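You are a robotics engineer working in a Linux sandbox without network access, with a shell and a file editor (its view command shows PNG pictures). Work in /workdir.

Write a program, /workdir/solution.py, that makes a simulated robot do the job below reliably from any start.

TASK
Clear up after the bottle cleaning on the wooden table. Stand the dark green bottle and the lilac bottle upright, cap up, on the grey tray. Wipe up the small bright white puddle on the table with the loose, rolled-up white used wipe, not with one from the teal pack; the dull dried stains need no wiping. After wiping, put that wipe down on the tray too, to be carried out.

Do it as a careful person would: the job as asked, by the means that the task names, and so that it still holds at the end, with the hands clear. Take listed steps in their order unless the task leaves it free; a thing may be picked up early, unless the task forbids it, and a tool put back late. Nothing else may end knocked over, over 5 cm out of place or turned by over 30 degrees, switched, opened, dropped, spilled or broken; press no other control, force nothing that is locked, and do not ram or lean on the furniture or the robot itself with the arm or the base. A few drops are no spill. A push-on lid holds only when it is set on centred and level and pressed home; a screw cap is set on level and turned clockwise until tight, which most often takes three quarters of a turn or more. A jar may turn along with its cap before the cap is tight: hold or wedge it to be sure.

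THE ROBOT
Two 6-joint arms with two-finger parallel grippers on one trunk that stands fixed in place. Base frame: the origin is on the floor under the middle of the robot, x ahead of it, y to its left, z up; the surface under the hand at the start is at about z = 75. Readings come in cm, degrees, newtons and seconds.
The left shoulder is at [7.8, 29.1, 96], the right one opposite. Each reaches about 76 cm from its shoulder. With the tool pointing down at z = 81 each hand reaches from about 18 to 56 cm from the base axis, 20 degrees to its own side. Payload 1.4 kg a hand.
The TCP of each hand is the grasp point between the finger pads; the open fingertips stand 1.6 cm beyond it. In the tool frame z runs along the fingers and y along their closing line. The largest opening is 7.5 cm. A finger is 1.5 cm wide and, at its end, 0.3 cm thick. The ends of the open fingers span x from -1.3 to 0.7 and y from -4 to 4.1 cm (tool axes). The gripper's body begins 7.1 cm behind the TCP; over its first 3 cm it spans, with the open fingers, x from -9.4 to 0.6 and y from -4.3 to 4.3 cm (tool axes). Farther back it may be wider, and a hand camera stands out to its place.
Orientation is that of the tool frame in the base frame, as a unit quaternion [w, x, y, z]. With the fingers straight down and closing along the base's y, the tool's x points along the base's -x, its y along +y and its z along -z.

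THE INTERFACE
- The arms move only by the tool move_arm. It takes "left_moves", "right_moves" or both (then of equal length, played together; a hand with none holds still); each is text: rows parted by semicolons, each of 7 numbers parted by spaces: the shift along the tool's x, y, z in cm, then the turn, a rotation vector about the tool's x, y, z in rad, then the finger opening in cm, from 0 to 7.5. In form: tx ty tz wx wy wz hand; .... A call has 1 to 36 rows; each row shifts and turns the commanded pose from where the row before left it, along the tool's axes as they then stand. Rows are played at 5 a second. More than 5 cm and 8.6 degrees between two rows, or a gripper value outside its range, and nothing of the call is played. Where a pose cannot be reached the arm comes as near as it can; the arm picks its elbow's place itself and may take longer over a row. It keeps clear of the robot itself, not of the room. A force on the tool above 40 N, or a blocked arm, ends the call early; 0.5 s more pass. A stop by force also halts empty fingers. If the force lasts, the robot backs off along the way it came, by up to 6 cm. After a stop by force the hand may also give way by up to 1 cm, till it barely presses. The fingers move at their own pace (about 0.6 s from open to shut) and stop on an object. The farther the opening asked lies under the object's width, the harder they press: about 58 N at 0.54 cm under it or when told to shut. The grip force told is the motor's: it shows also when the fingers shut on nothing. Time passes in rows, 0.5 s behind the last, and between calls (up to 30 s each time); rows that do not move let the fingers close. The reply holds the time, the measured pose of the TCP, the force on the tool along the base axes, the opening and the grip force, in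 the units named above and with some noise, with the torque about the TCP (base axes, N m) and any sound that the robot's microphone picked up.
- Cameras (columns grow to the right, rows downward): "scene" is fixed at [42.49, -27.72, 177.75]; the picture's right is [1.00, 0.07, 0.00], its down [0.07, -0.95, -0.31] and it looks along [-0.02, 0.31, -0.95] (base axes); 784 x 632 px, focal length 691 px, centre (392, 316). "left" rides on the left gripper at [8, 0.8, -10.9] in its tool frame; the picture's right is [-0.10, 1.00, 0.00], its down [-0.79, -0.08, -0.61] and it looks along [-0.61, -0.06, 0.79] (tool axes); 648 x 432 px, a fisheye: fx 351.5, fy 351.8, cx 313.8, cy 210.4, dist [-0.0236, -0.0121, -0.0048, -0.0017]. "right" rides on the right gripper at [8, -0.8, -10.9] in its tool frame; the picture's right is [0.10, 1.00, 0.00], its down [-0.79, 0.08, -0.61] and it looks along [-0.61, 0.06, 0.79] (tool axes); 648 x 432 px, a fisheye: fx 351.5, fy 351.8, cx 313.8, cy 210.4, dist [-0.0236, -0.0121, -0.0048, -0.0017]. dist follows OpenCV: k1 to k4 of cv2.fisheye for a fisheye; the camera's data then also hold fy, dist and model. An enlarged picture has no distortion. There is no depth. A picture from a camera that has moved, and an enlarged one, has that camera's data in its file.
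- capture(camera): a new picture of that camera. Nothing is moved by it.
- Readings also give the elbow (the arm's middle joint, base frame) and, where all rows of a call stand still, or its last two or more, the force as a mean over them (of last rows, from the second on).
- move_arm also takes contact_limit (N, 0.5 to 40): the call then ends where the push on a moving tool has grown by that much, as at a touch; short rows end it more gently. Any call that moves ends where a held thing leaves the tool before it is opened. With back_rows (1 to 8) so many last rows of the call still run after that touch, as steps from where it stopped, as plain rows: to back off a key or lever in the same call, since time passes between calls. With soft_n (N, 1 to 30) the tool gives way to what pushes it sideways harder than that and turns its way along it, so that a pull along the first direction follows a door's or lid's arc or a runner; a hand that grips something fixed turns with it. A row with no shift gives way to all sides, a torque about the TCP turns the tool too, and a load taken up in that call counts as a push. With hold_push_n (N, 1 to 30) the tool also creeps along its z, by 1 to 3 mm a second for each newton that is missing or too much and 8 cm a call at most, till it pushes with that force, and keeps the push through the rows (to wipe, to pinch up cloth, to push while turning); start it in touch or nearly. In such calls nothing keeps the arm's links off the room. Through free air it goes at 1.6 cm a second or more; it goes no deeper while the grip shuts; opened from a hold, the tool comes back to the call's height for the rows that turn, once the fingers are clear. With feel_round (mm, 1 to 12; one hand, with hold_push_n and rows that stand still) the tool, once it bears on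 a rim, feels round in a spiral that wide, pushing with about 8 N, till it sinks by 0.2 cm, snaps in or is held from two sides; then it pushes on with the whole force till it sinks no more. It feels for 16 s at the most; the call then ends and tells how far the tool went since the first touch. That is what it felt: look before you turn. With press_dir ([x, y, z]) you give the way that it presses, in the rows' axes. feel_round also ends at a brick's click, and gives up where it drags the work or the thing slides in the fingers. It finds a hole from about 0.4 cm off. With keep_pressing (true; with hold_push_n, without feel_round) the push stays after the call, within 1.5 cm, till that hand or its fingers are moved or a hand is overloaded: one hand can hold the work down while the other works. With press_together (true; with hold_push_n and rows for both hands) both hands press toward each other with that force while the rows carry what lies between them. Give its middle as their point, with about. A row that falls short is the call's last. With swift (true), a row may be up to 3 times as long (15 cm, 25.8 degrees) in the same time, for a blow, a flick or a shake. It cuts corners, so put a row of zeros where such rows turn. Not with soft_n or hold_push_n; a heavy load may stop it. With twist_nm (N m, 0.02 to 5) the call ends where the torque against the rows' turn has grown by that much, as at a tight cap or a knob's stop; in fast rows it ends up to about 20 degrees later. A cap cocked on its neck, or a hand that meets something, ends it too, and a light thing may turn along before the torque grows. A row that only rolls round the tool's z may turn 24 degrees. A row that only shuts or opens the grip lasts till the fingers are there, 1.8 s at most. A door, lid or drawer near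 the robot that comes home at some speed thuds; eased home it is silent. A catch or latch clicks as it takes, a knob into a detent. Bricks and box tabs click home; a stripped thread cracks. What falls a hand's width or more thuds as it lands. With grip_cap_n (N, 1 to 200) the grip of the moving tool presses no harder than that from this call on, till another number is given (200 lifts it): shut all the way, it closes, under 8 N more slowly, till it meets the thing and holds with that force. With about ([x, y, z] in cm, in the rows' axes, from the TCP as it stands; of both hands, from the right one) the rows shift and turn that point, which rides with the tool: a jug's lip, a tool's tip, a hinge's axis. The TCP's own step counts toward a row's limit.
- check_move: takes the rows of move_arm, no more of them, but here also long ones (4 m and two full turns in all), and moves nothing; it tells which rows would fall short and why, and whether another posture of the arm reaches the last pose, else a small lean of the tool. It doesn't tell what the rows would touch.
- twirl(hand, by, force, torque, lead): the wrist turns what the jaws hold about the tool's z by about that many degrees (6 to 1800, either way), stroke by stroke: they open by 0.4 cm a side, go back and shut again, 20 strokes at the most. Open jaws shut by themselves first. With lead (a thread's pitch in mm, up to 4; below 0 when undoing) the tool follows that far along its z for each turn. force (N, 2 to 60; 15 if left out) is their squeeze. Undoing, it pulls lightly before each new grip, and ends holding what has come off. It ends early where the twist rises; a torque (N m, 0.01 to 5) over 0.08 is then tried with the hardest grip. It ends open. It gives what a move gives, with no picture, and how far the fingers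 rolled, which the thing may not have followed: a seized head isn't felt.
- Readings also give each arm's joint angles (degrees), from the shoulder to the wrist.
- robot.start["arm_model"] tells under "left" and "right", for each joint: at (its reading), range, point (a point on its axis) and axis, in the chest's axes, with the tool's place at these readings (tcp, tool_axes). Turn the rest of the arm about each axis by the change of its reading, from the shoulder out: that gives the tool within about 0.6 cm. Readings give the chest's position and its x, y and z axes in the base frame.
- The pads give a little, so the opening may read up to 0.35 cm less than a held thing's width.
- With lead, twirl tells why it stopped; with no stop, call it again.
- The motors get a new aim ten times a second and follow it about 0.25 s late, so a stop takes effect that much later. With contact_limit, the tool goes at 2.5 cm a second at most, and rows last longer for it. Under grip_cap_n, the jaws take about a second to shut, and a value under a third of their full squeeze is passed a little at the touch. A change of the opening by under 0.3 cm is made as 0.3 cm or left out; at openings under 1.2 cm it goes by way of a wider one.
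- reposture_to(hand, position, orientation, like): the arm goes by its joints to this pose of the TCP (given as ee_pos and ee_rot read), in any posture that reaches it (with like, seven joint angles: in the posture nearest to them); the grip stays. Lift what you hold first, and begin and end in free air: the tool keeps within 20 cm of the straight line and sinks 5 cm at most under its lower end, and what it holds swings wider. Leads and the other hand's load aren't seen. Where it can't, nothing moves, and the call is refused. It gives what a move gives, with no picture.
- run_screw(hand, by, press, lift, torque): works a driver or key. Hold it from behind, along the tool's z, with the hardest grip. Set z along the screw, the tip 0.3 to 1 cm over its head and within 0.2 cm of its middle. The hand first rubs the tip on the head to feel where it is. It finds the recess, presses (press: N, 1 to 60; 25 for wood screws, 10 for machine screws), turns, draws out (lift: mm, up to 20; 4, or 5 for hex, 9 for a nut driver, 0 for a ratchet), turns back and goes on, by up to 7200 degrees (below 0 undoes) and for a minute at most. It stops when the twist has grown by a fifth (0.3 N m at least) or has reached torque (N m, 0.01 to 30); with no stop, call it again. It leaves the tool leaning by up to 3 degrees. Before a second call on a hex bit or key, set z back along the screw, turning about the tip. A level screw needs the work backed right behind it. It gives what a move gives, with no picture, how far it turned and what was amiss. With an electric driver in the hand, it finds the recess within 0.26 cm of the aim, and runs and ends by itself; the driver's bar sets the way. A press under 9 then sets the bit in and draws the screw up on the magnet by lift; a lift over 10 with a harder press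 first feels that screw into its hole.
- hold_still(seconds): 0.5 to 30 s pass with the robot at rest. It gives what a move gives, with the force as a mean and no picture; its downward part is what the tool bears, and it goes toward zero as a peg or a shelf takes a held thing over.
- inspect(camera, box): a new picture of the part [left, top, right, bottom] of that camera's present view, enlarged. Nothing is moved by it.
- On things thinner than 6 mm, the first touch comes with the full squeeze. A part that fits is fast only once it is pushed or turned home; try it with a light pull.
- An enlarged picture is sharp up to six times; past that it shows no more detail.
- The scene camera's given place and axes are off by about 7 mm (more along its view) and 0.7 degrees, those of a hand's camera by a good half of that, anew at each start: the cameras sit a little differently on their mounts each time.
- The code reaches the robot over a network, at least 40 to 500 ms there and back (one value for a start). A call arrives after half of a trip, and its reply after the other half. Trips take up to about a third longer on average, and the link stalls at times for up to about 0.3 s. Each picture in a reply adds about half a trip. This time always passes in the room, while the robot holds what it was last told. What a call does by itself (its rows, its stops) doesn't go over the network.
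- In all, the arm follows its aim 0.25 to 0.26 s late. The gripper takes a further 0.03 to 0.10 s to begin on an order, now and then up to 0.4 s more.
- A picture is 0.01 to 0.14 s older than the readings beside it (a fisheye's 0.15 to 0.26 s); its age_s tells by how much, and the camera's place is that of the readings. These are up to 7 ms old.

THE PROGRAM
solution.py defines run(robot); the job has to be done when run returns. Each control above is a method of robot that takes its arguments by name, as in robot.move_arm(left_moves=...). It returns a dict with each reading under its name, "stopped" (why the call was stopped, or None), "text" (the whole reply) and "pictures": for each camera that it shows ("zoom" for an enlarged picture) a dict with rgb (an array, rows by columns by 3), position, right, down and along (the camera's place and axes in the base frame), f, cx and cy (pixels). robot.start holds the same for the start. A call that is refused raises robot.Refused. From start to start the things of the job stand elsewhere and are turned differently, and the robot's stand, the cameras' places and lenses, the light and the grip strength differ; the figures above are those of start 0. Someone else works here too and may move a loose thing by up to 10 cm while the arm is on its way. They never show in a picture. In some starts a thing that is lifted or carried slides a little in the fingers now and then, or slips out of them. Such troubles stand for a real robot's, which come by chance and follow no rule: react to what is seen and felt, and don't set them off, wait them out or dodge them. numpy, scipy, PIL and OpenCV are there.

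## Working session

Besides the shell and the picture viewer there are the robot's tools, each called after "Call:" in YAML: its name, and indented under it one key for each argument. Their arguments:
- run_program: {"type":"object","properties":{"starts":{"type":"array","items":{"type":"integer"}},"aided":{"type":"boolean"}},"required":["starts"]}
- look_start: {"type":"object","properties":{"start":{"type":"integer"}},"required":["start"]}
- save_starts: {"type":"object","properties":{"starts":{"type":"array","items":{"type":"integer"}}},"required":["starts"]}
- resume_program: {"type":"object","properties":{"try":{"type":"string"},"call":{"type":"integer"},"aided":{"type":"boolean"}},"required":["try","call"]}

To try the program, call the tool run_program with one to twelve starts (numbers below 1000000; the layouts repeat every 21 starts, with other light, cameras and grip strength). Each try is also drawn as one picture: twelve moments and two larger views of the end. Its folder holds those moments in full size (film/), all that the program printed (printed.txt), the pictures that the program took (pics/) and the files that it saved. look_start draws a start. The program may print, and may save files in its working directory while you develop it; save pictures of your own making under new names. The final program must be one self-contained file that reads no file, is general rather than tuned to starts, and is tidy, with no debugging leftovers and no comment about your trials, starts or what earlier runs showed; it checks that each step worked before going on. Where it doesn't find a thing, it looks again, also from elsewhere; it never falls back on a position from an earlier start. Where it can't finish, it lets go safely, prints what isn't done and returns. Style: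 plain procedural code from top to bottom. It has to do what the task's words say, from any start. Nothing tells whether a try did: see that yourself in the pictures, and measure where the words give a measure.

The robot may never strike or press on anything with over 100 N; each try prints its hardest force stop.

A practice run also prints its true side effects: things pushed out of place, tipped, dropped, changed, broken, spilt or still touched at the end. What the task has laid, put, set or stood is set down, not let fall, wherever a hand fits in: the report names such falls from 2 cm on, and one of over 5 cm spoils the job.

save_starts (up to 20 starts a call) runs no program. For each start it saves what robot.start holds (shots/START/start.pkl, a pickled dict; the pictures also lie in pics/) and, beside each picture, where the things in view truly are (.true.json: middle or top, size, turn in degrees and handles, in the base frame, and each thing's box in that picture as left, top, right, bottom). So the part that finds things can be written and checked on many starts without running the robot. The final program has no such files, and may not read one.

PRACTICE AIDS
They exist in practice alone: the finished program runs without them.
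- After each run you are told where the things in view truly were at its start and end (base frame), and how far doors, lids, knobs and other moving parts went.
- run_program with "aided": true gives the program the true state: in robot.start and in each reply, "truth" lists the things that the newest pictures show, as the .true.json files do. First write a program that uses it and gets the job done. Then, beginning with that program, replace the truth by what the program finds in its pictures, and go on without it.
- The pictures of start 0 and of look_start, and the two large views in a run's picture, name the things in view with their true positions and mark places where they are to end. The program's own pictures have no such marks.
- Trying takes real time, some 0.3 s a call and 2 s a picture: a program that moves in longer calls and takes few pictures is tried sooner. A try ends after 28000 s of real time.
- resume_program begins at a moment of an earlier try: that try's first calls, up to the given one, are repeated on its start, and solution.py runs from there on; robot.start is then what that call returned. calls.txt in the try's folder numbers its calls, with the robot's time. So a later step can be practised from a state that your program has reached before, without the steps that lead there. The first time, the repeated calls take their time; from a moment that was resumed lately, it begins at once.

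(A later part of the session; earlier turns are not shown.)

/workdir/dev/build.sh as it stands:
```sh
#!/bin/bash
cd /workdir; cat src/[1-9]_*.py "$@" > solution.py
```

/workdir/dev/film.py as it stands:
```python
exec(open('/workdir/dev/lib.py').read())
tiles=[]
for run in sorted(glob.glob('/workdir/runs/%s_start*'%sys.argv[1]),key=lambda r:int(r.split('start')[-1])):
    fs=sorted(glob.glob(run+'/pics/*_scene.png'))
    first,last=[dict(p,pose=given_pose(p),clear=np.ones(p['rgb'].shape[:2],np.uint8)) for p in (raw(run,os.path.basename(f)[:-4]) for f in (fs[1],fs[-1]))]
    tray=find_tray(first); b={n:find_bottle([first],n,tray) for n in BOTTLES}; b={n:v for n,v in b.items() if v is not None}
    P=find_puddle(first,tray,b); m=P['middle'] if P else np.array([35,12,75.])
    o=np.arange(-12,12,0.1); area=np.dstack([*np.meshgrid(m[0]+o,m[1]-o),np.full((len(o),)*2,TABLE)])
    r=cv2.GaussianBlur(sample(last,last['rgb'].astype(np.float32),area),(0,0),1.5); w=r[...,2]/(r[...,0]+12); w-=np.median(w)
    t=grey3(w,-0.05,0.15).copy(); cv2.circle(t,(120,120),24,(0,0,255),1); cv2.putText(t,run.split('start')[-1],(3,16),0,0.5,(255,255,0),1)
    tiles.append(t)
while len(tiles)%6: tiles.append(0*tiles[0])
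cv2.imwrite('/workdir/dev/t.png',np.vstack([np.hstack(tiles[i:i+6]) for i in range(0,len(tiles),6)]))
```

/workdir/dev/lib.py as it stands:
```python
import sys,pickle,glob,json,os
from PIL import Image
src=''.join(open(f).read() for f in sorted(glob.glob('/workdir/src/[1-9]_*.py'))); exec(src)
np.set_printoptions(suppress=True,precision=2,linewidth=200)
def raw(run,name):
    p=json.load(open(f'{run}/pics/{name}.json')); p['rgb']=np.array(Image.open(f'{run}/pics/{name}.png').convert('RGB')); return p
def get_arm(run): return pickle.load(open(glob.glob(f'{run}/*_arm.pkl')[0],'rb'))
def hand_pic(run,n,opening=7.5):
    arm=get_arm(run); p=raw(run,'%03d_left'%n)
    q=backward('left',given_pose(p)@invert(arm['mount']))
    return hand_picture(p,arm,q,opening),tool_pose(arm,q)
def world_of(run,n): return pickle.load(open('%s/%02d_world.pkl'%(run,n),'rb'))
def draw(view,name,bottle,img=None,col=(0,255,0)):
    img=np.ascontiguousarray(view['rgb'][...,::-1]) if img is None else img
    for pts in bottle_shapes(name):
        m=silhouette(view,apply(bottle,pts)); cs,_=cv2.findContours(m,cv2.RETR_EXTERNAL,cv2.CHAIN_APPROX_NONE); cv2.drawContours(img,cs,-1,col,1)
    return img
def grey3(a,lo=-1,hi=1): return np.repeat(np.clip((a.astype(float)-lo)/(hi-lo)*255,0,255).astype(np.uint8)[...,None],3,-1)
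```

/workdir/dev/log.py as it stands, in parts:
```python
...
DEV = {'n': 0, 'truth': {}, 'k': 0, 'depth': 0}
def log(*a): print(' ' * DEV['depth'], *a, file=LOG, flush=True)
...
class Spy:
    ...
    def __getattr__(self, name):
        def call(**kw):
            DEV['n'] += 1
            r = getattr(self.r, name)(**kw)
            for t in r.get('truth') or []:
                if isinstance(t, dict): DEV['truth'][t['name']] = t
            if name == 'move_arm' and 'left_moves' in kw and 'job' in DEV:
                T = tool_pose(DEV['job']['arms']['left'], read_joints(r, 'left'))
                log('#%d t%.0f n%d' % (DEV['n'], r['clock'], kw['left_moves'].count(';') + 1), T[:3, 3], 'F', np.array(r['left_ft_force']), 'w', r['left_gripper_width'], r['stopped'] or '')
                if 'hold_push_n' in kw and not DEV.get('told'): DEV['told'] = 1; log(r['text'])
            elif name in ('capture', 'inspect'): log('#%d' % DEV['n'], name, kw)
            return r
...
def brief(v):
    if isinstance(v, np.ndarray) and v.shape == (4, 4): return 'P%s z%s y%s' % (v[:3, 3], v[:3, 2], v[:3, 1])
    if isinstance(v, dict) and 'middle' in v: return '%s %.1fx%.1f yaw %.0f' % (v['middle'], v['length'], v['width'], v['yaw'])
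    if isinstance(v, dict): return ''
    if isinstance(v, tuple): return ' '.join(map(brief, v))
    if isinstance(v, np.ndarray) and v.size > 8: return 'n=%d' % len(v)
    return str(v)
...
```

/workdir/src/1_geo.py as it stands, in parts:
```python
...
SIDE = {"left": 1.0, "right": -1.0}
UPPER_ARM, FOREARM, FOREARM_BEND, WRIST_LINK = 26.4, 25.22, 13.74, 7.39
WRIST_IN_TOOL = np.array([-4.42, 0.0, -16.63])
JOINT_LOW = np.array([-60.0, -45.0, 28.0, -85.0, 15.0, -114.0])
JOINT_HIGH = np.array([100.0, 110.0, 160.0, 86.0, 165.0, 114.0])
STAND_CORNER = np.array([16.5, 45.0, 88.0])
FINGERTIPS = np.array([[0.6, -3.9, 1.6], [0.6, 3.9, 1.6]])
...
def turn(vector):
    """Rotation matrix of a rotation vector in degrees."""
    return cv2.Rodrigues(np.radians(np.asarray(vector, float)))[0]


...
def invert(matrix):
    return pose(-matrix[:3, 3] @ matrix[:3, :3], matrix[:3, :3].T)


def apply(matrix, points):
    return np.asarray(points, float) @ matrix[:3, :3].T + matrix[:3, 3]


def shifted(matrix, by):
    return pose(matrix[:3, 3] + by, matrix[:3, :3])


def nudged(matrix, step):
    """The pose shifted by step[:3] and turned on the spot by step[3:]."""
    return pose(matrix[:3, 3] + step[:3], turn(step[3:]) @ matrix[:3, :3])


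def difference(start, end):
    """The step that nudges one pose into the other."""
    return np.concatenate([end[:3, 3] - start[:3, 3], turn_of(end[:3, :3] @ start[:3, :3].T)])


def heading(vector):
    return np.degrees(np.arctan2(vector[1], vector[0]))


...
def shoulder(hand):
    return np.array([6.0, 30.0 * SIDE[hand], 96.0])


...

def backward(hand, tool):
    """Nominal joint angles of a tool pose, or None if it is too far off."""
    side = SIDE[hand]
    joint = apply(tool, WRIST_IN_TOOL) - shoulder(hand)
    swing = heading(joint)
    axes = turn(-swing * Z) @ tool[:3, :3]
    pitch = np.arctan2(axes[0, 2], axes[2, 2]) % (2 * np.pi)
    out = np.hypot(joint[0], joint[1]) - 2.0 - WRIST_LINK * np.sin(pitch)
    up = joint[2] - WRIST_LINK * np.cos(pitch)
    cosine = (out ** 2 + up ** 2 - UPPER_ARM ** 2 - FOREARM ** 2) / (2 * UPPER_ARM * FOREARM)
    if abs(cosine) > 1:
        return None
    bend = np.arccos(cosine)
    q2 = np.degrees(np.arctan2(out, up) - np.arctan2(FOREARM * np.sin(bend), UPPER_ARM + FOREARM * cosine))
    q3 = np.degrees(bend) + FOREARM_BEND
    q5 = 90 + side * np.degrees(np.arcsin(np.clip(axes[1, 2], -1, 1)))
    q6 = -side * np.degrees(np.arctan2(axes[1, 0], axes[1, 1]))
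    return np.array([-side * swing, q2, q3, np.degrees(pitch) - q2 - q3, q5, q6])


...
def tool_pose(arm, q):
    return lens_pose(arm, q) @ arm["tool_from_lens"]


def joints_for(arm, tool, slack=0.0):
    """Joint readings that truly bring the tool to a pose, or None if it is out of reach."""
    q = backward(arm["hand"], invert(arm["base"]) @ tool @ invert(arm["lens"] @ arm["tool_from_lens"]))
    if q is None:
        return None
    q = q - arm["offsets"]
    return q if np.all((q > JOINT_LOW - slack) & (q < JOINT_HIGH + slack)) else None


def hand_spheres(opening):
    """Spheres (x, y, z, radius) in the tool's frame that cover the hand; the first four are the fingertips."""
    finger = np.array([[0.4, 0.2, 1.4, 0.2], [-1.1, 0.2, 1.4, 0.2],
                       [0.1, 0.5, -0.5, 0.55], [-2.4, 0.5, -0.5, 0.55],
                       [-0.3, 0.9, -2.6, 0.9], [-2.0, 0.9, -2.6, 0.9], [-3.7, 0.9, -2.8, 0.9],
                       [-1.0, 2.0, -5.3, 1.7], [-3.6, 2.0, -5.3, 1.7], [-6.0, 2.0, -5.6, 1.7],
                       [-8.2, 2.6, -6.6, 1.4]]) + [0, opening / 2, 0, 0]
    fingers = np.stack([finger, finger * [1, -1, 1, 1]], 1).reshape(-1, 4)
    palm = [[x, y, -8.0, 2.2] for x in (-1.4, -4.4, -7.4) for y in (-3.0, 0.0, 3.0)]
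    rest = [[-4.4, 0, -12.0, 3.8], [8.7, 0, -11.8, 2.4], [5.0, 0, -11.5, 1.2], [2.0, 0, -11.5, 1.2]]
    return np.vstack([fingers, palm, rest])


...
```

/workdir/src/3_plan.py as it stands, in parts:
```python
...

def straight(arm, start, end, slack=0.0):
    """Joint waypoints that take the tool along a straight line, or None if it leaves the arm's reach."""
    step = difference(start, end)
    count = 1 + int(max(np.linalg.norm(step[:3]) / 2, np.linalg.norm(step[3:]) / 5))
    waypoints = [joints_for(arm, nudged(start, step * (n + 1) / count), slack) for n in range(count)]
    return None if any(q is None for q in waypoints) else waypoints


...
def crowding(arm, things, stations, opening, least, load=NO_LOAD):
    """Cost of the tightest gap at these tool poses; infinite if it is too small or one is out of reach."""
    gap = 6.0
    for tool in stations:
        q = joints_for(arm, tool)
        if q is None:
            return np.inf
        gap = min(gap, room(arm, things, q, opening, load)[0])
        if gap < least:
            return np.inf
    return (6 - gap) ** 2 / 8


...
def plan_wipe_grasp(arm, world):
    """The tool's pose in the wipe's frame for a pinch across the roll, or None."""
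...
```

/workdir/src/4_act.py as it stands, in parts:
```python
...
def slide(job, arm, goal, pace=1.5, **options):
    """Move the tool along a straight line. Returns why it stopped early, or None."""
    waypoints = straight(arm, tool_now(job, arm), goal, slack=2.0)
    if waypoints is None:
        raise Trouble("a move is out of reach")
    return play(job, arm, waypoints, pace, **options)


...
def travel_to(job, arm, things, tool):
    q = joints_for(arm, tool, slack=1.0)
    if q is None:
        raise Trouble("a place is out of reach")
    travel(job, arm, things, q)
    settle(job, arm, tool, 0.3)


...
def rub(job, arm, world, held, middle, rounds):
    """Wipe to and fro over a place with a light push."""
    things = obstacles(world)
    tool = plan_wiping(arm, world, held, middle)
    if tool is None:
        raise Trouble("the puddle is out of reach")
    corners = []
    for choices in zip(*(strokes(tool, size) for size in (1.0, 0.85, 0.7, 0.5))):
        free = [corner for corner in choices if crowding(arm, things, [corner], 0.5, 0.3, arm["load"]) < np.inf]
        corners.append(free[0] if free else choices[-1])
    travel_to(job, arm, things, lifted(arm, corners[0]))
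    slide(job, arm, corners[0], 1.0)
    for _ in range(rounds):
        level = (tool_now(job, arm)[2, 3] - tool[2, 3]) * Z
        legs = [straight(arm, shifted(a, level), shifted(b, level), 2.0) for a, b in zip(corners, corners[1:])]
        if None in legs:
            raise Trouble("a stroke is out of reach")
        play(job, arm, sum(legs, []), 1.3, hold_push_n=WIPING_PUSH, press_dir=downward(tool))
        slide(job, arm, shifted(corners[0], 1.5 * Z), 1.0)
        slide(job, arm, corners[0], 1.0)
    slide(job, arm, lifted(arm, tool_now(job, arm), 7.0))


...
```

```bash
cd /workdir && cat > dev/ed.py <<'EOF'
def sub(path, old, new):
    s=open(path).read(); assert s.count(old)==1,(path,old[:60],s.count(old)); open(path,'w').write(s.replace(old,new))
def between(path, start, end, new):
    s=open(path).read(); i=s.index(start); j=s.index(end,i) if end else len(s); open(path,'w').write(s[:i]+new+s[j:])
G,S,P,A='src/1_geo.py','src/2_see.py','src/3_plan.py','src/4_act.py'
EOF
python3 - <<'EOF'
exec(open('dev/ed.py').read())
sub(G,'STAND_CORNER =','JOINT_RESERVE = np.array([10.0, 6.0, 8.0, 1.8, 8.0, 3.5])\nSTAND_CORNER =')
between(G,'def backward(','    q2 =','''def backward(hand, tool):
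    """Nominal joint angles of a tool pose; if it is too far off, the arm points at it."""
    side = SIDE[hand]
    joint = apply(tool, WRIST_IN_TOOL) - shoulder(hand)
    swing = heading(joint)
    axes = turn(-swing * Z) @ tool[:3, :3]
    pitch = np.arctan2(axes[0, 2], axes[2, 2]) % (2 * np.pi)
    out = np.hypot(joint[0], joint[1]) - 2.0 - WRIST_LINK * np.sin(pitch)
    up = joint[2] - WRIST_LINK * np.cos(pitch)
    cosine = np.clip((out ** 2 + up ** 2 - UPPER_ARM ** 2 - FOREARM ** 2) / (2 * UPPER_ARM * FOREARM), -1, 0.994)
    bend = np.arccos(cosine)
''')
between(G,'def joints_for(','def hand_spheres(','''def solve_joints(arm, tool):
    nominal = invert(arm["base"]) @ tool @ invert(arm["lens"] @ arm["tool_from_lens"])
    return backward(arm["hand"], nominal) - arm["offsets"]


def joints_for(arm, tool):
    """Joint readings that truly bring the tool to a pose, or None if that is not comfortably in reach."""
    q = solve_joints(arm, tool)
    return q if np.all((q > JOINT_LOW) & (q < JOINT_HIGH)) else None


def joints_near(arm, tool):
    """Joint readings for a pose with the joints' reserve used up, or None if they miss it by much."""
    q = np.clip(solve_joints(arm, tool), JOINT_LOW - JOINT_RESERVE, JOINT_HIGH + JOINT_RESERVE)
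    miss = difference(tool_pose(arm, q), tool)
    return q if np.linalg.norm(miss[:3]) < 1.2 and np.linalg.norm(miss[3:]) < 8 else None


''')
sub(P,'def straight(arm, start, end, slack=0.0):','def straight(arm, start, end):')
sub(P,'joints_for(arm, nudged(start, step * (n + 1) / count), slack)','joints_near(arm, nudged(start, step * (n + 1) / count))')
sub(P,'''    """Cost of the tightest gap at these tool poses; infinite if it is too small or one is out of reach."""
    gap = 6.0
''','''    """Cost of the tightest gap and joint reserve at these tool poses; infinite if either is too small."""
    gap, reserve = 6.0, 10.0
''')
sub(P,'''        if gap < least:
            return np.inf
    return (6 - gap) ** 2 / 8''','''        reserve = min(reserve, *(q - JOINT_LOW), *(JOINT_HIGH - q))
        if gap < least:
            return np.inf
    return (6 - gap) ** 2 / 8 + (10 - reserve) ** 2 / 80''')
s=open(A).read().replace(', slack=2.0','').replace('shifted(b, level), 2.0)','shifted(b, level))').replace('joints_for(arm, tool, slack=1.0)','joints_near(arm, tool)'); open(A,'w').write(s)
sub('dev/log.py',"\n                if 'hold_push_n' in kw and not DEV.get('told'): DEV['told'] = 1; log(r['text'])","")
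EOF
cat > dev/nowipe.py <<'EOF'

def use_wipe(job, arm, world):
    log('WIPE PLAN', brief(plan_wipe_grasp(arm, world)) if world['wipe'] else None)
    job['tries']['wipe'] = 99
    job['robot'].r.hold_still(seconds=0.5)
    raise SystemExit
_run2 = run
def run(robot):
    try: _run2(robot)
    except SystemExit: pass
EOF
grep -n slack src/*; cat dev/t12.py; dev/build.sh; python3 dev/t12.py | cut -c1-200
```

```text
import sys,time,json,pickle; sys.path.insert(0,'.')
from solution import *
np.set_printoptions(suppress=True,precision=0,linewidth=200)
def world_of(s):
    st=pickle.load(open(f'shots/{s}/start.pkl','rb'))
    sph=np.vstack([arm_spheres(new_arm(st,h),read_joints(st,h),7.5) for h in SIDE])
    pic=scene_picture(st['pictures']['scene'],sph)
    T={}
    for c in ('left','right','scene'):
        T.update({t['name']:t for t in json.load(open(f'shots/{s}/pics/000_{c}.true.json'))['things']})
    t=T['bottle tray']; tray=pose([*t['centre'][:2],0],turn(t['yaw']*Z))
    g=T['dark green bottle']; l=T['lilac bottle']; w=T['used wet wipe']
    bottles={'green':resting('green',tray,False,*g['centre'][:2],g['yaw']-90),'lilac':resting('lilac',tray,True,*l['centre'][:2],l['yaw']-90)}
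    yaw=g['yaw']-186; mid=np.array([*w['centre'][:2],76.2])
    wipe=dict(middle=mid,yaw=yaw,places=mid+np.array([[a,b,0] for a in range(-5,6) for b in (-1.3,0,1.3)])@turn(yaw*Z).T)
    C=find_clutter(pic,find_tray(pic),bottles,[]); 
    C=C[(np.linalg.norm(C[:,:2],axis=1)>68)&(np.linalg.norm(C[:,:2]-l['centre'][:2],axis=1)>8)&(np.linalg.norm(C[:,:2]-g['centre'][:2],axis=1)>12)]
    return new_arm(st,'left'),dict(tray=tray,bottles=bottles,wipe=wipe,clutter=C),mid+turn((yaw+20)*Z)@[3.5,-10.2,-1.2]
def desc(G): return 'h%.1f lean%.0f'%(G[2,3],np.degrees(np.arctan2(-G[2,0],-G[2,2])))
def lift(way,q0,q1): return None if way is None else (len(way),int(q0[1]-way[0][1]),int(q1[1]-way[-2][1]))
if __name__=='__main__':
  for s in map(int,sys.argv[1:]) if len(sys.argv)>1 else range(21):
    arm,W,pud=world_of(s); names=['green','lilac']; t0=time.time(); print('--',s,W['tray'][:2,3])
    while names:
        for (least,leans),n in itertools.product(GRASP_DEMANDS,names):
            G=plan_bottle_grasp(arm,W,n,least,leans)
            if G is not None: break
        else: print('NO GRASP',names); break
        names.remove(n); B=W['bottles'][n]; T=grasp_pose(W,B,G); H=invert(B)@T
        c,P=plan_standing(arm,W,n,H,1.0); q0=joints_for(arm,lifted(arm,T)); q1=joints_for(arm,lifted(arm,P))
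        qp=joints_for(arm,way_in(arm,B,T)[0])
        r0=lift(route(arm,obstacles(W),PARKED,qp,7.5,NO_LOAD),PARKED,qp)
        r1=lift(route(arm,obstacles(W,n),q0,q1,6,bottle_load(n,H)),q0,q1)
        gap=room(arm,obstacles(W,n),joints_for(arm,T),7.5)[0]
        W['bottles'][n]=P@invert(H)
        print(' ',n,least,desc(G),'roll%.0f'%np.degrees(np.arcsin(T[2,1])),joints_for(arm,T),'gap%.1f'%gap,'->',W['bottles'][n][:2,3],joints_for(arm,P),'%.1f'%c,r0,r1)
    G=plan_wipe_grasp(arm,W); T=wipe_grasp_pose(W,W['wipe'],G); arm['load']=wipe_load(T); P=plan_wiping(arm,W,T,pud); L=plan_laying(arm,W,T)
    print('  wipe',joints_for(arm,T),'tilt%.0f'%angle_between(T[:3,2],-Z),joints_for(arm,P),L[:2,3],joints_for(arm,L),'tilt%.0f'%angle_between(L[:3,2],-Z),'%.0fs'%(time.time()-t0))
-- 0 [ 45. -17.]
  lilac 3.0 h10.0 lean45 roll0 [  4.  17. 127.  -8.  88.  -2.] gap9.7 -> [ 47. -11.] [45. 46. 78. 11. 90.  0.] 0.0 (3, 0, 0) (3, 0, 6)
  green 3.0 h9.0 lean70 roll-9 [ 5. 70. 48. 57. 69. 81.] gap5.7 -> [ 40. -26.] [ 60.  55.  83. -28.  96.   2.] 1.3 (3, 0, 0) (3, 13, 34)
  wipe [ 21.  28. 121.  31.  90.   1.] tilt0 [31. 40. 99. 40. 90. 26.] [ 35. -14.] [ 63.  64.  56.  48.  98. -58.] tilt15 2s
-- 1 [42. -8.]
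  green 3.0 h9.0 lean70 roll-6 [ 0. 75. 38. 66. 69. 75.] gap5.1 -> [ 53. -15.] [ 46.  53.  87. -30.  99.   3.] 0.0 (3, 0, 6) (3, 13, 0)
  lilac 3.0 h11.0 lean25 roll0 [  8.  22. 105.  50. 115.  83.] gap8.5 -> [42. -5.] [44. 43. 73. 39. 90. -1.] 0.1 (3, 0, 0) (3, 0, 6)
  wipe [ 12.  26. 125.  29.  90.  -8.] tilt0 [ 24.  36. 106.  37.  90.  19.] [30. -6.] [ 60.  55.  71.  54.  90. -40.] tilt0 2s
-- 2 [ 40. -20.]
  lilac 3.0 h11.0 lean25 roll0 [  2.  31.  92.  56. 115.  89.] gap9.1 -> [ 40. -14.] [52. 59. 44. 52. 87. -7.] 0.7 (3, 0, 0) (3, 0, 6)
  green 3.0 h9.0 lean70 roll-9 [ 5. 70. 48. 57. 69. 81.] gap5.7 -> [ 54. -12.] [ 30.  59.  71.  -9.  41. -25.] 1.1 (3, 0, 0) (3, 0, 6)
  wipe [ 21.  28. 121.  31.  90.   1.] tilt0 [31. 40. 99. 40. 90. 26.] [ 33. -16.] [ 65.  59.  65.  42.  94. -75.] tilt15 3s
-- 3 [42. -7.]
  lilac 3.0 h10.0 lean45 roll0 [-11.  17. 126.  -8.  97.   7.] gap8.4 -> [49. -3.] [36. 37. 94.  4. 84. -6.] 0.0 (3, 0, 0) (3, 0, 6)
  green 3.0 h9.0 lean70 roll-9 [-6. 72. 43. 63. 68. 69.] gap5.4 -> [ 37. -15.] [ 50.  37. 119. -45.  72.  -7.] 1.2 (3, 0, 0) (3, 22, 34)
  wipe [  2.  25. 126.  29.  90. -18.] tilt0 [ 17.  33. 112.  35.  90.  12.] [31. -0.] [ 56.  42.  94.  43.  90. -64.] tilt0 2s
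-- 4 [ 40. -20.]
  green 3.0 h9.0 lean70 roll-6 [ 5. 75. 38. 64. 69. 81.] gap5.0 -> [ 48. -20.] [ 57.  59.  75. -19. 124.  14.] 0.1 (3, 0, 0) (3, 6, 13)
  lilac 3.0 h10.0 lean45 roll0 [ 30.  20. 121.  -1. 113.  25.] gap9.6 -> [ 32. -26.] [64. 53. 65. 18. 82. -8.] 0.1 (3, 0, 0) (3, 0, 0)
  wipe [ 21.  28. 121.  31.  90.   1.] tilt0 [31. 40. 99. 40. 90. 26.] [ 33. -16.] [54. 59. 64. 42. 86. 74.] tilt15 2s
-- 5 [ 40. -25.]
  green 3.0 h9.0 lean70 roll-9 [11. 72. 44. 56. 70. 87.] gap5.5 -> [ 48. -25.] [ 60.  68.  56. -10. 123.  14.] 0.3 (3, 0, 0) (3, 6, 13)
  lilac 3.0 h11.0 lean35 roll0 [ 24.  26. 102.  55. 125.  95.] gap9.4 -> [ 37. -19.] [57. 53. 57. 34. 89. -2.] 1.4 (3, 0, 0) (3, 0, 6)
  wipe [ 28.  32. 115.  33.  90.   8.] tilt0 [37. 46. 90. 45. 90. 32.] [ 30. -18.] [ 68.  57.  69.  39.  89. -92.] tilt15 3s
-- 6 [ 40. -20.]
  green 3.0 h9.0 lean70 roll-9 [ 5. 70. 48. 57. 69. 81.] gap5.7 -> [ 51. -20.] [ 54.  61.  70. -18. 118.  11.] 0.1 (3, 0, 0) (3, 6, 13)
  lilac 3.0 h10.0 lean45 roll0 [  1.   1. 144.  -4. 115.  27.] gap8.2 -> [ 37. -23.] [59. 53. 65. 17. 90. -0.] 0.1 (3, 0, 0) (3, 0, 0)
  wipe [ 21.  28. 121.  31.  90.   1.] tilt0 [31. 40. 99. 40. 90. 26.] [ 33. -13.] [51. 60. 63. 45. 81. 52.] tilt15 2s
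-- 7 [ 45. -16.]
  green 3.0 h9.0 lean70 roll-6 [ 5. 75. 38. 64. 69. 81.] gap5.1 -> [ 53. -14.] [ 49.  56.  82. -25. 116.  10.] 0.1 (3, 0, 6) (3, 6, 13)
  lilac 3.0 h11.0 lean35 roll0 [  6.  24. 104.  51. 125.  89.] gap9.4 -> [ 35. -20.] [60. 54. 57. 34. 90. -0.] 0.2 (3, 0, 0) (3, 0, 6)
  wipe [ 21.  28. 121.  31.  90.   1.] tilt0 [31. 40. 99. 40. 90. 26.] [ 36. -11.] [47. 53. 76. 37. 84. 68.] tilt15 3s
-- 8 [ 40. -20.]
  green 3.0 h9.0 lean70 roll-9 [ 5. 70. 48. 57. 69. 81.] gap5.7 -> [ 51. -20.] [ 54.  61.  70. -18. 118.  11.] 0.1 (3, 0, 0) (3, 6, 13)
  lilac 3.0 h10.0 lean45 roll0 [-13.   2. 143.  -4.  65. -28.] gap7.4 -> [ 37. -23.] [59. 53. 65. 17. 90. -0.] 0.1 (3, 0, 0) (3, 0, 0)
  wipe [ 21.  28. 121.  31.  90.   1.] tilt0 [31. 40. 99. 40. 90. 26.] [ 33. -13.] [51. 60. 63. 45. 81. 52.] tilt15 2s
-- 9 [ 52. -21.]
  lilac 3.0 h11.0 lean35 roll0 [ 28.  39.  81.  59. 125.  87.] gap7.1 -> [ 46. -15.] [49. 60. 44. 40. 92.  3.] 2.2 (3, 0, 0) (3, 0, 6)
  green 3.0 h9.0 lean70 roll-9 [ 5. 70. 48. 57. 69. 81.] gap5.7 -> [ 60. -13.] [ 31.  67.  58. -10.  54. -15.] 1.7 (3, 0, 0) (3, 6, 6)
  wipe [ 21.  28. 121.  31.  90.   1.] tilt0 [31. 40. 99. 40. 90. 26.] [ 39. -17.] [ 60.  70.  43.  52.  92. -81.] tilt15 2s
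-- 10 [ 40. -20.]
  lilac 3.0 h10.0 lean45 roll0 [-17.  33.  97.  48.  45. -86.] gap9.0 -> [ 43. -14.] [49. 44. 81. 10. 82. -8.] 0.0 (3, 0, 0) (3, 6, 6)
  green 3.0 h7.5 lean63 roll-9 [ 5. 73. 45. 58. 62. 80.] gap5.4 -> [ 32. -26.] [ 64.  48.  95. -26.  86.  -2.] 1.0 (3, 0, 0) (3, 13, 34)
  wipe [ 21.  28. 121.  31.  90.   1.] tilt0 [31. 40. 99. 40. 90. 26.] [ 33. -13.] [ 62.  49.  83.  33.  88. -98.] tilt15 3s
-- 11 [ 46. -22.]
  green 3.0 h7.5 lean63 roll-9 [11. 74. 42. 56. 63. 86.] gap5.2 -> [ 49. -21.] [ 56.  63.  63.  -5. 118.  16.] 0.3 (3, 0, 6) (3, 13, 0)
  lilac 3.0 h10.0 lean55 roll0 [ 16.  17. 126.  13. 141.  61.] gap5.7 -> [ 36. -28.] [61. 58. 62.  6. 78. -8.] 0.4 (3, 0, 6) (3, 0, 6)
  wipe [ 28.  32. 115.  33.  90.   8.] tilt0 [36. 44. 92. 44. 90. 46.] [ 36. -18.] [54. 66. 52. 48. 91. 94.] tilt15 3s
-- 12 [ 44. -18.]
  green 3.0 h9.0 lean70 roll-9 [ 5. 70. 48. 57. 69. 81.] gap5.7 -> [ 53. -19.] [ 52.  61.  70. -19. 116.  10.] 0.1 (3, 0, 0) (3, 6, 13)
  lilac 3.0 h10.0 lean45 roll0 [-20.  13. 129.   2.  60. -35.] gap9.8 -> [ 36. -24.] [61. 54. 64. 17. 91.  1.] 0.1 (3, 0, 0) (3, 0, 0)
  wipe [ 21.  28. 121.  31.  90.   1.] tilt0 [31. 40. 99. 40. 90. 26.] [ 38. -14.] [48. 64. 56. 47. 85. 69.] tilt15 2s
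-- 13 [ 47. -14.]
  green 3.0 h7.5 lean63 roll-9 [ 5. 73. 45. 58. 62. 80.] gap5.4 -> [ 55. -13.] [ 46.  57.  76. -14. 109.  10.] 0.0 (3, 0, 6) (3, 13, 0)
  lilac 3.0 h11.0 lean45 roll0 [-17.  33.  95.  27.  51. -55.] gap5.2 -> [ 39. -20.] [56. 48. 71. 15. 87. -3.] 0.1 (3, 0, 0) (3, 0, 6)
  wipe [ 21.  28. 121.  31.  90.   1.] tilt0 [ 30.  39. 101.  39.  90.  40.] [37. -8.] [46. 64. 53. 63. 90. 66.] tilt0 2s
-- 14 [42. -6.]
  lilac 3.0 h10.0 lean45 roll0 [  3.  10. 134.  -0. 119.  33.] gap8.6 -> [52. -2.] [33. 41. 88.  7. 82. -8.] 0.0 (3, 0, 0) (3, 0, 6)
  green 3.0 h9.0 lean70 roll-9 [-6. 72. 43. 63. 68. 69.] gap5.4 -> [ 41. -12.] [ 48.  37. 120. -47.  85.  -2.] 0.7 (3, 0, 0) (3, 13, 34)
  wipe [  2.  25. 126.  29.  90. -18.] tilt0 [ 17.  33. 112.  35.  90.  12.] [34. -1.] [42. 47. 87. 47. 90. 62.] tilt0 2s
-- 15 [ 40. -12.]
  green 3.0 h9.0 lean70 roll-9 [-0. 70. 47. 59. 68. 75.] gap5.7 -> [ 52. -15.] [ 50.  53.  87. -28. 115.  10.] 0.0 (3, 0, 0) (3, 6, 13)
  lilac 3.0 h10.0 lean45 roll0 [-27.  42.  82.  49.  45. -80.] gap8.3 -> [ 38. -16.] [54. 40. 90.  6. 86. -4.] 0.0 (3, 0, 0) (3, 0, 6)
  wipe [ 12.  26. 125.  29.  90.  -8.] tilt0 [ 23.  36. 108.  36.  90.  33.] [33. -6.] [ 60.  41. 100.  25.  93. -80.] tilt15 2s
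-- 16 [57.  0.]
  green 3.0 h9.0 lean63 roll0 [-28.  41. 110.  28.  63.  92.] gap3.3 -> [61. -4.] [ 36.  54.  78. -14. 109.  10.] 0.0 (3, 0, 0) (3, 6, 13)
  lilac 3.0 h10.0 lean45 roll0 [ 14.   3. 141.   7. 126.  46.] gap8.2 -> [59. 10.] [19. 41. 86.  8. 82. -8.] 0.0 (3, 0, 0) (3, 0, 0)
  wipe [  6.  31. 129.  42.  78.  28.] tilt25 [  6.  37. 116.  40.  69.  57.] [51. -0.] [ 46.  60.  70.  34. 115. -90.] tilt29 2s
-- 17 [ 43. -11.]
  lilac 3.0 h8.0 lean65 roll0 [-22.  39. 110. -16.  39. -35.] gap7.3 -> [ 54. -12.] [ 44.  54.  84. -22. 103.   6.] 0.0 (3, 0, 0) (3, 6, 6)
  green 3.0 h7.5 lean63 roll-9 [-0. 73. 44. 61. 62. 74.] gap5.3 -> [ 42. -16.] [ 52.  44. 103. -30.  88.  -1.] 0.3 (3, 0, 0) (3, 0, 22)
  wipe [ 12.  26. 125.  29.  90.  -8.] tilt0 [ 24.  36. 106.  37.  90.  19.] [34. -6.] [46. 51. 79. 50. 90. 86.] tilt0 2s
-- 18 [ 41. -12.]
  lilac 3.0 h8.0 lean65 roll0 [-22.  39. 103.  13.  28. -62.] gap8.5 -> [ 53. -14.] [ 47.  54.  83. -21. 105.   7.] 0.0 (3, 0, 0) (3, 6, 13)
  green 3.0 h9.0 lean70 roll-9 [-0. 70. 47. 59. 68. 75.] gap5.7 -> [ 41. -18.] [ 54.  44. 107. -40.  90.   0.] 0.5 (3, 0, 0) (3, 0, 22)
  wipe [ 12.  26. 125.  29.  90.  -8.] tilt0 [ 24.  36. 106.  37.  90.  19.] [32. -7.] [ 60.  53.  74.  53.  90. -80.] tilt0 2s
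-- 19 [42. -9.]
  green 3.0 h9.0 lean70 roll-9 [-6. 72. 43. 63. 68. 69.] gap5.4 -> [ 54. -11.] [ 46.  51.  91. -30. 111.   8.] 0.0 (3, 0, 0) (3, 6, 13)
  lilac 3.0 h10.0 lean45 roll0 [-22.  19. 124.  -7.  96.   6.] gap9.6 -> [ 40. -12.] [50. 37. 94.  5. 83. -7.] 0.0 (3, 0, 0) (3, 0, 6)
  wipe [  2.  25. 126.  29.  90. -18.] tilt0 [ 17.  33. 112.  35.  90.  12.] [33. -3.] [  57.   43.   94.   43.   90. -103.] tilt0 1s
-- 20 [ 47. -19.]
  lilac 3.0 h10.0 lean45 roll0 [  8.  39.  86.  49. 135.  82.] gap8.5 -> [ 48. -16.] [49. 56. 60. 19. 93.  3.] 0.1 (3, 0, 0) (3, 6, 6)
  green 3.0 h9.0 lean70 roll-9 [ 5. 70. 48. 57. 69. 81.] gap5.7 -> [ 36. -27.] [ 57.  53.  86. -27.  64. -10.] 1.7 (3, 0, 0) (3, 0, 34)
  wipe [ 21.  28. 121.  31.  90.   1.] tilt0 [31. 40. 99. 40. 90. 26.] [ 38. -14.] [  58.   58.   68.   40.   87. -102.] tilt15 2s
```

```bash
cd /workdir; dev/build.sh dev/log.py dev/nowipe.py
```

```text
(no output)
```

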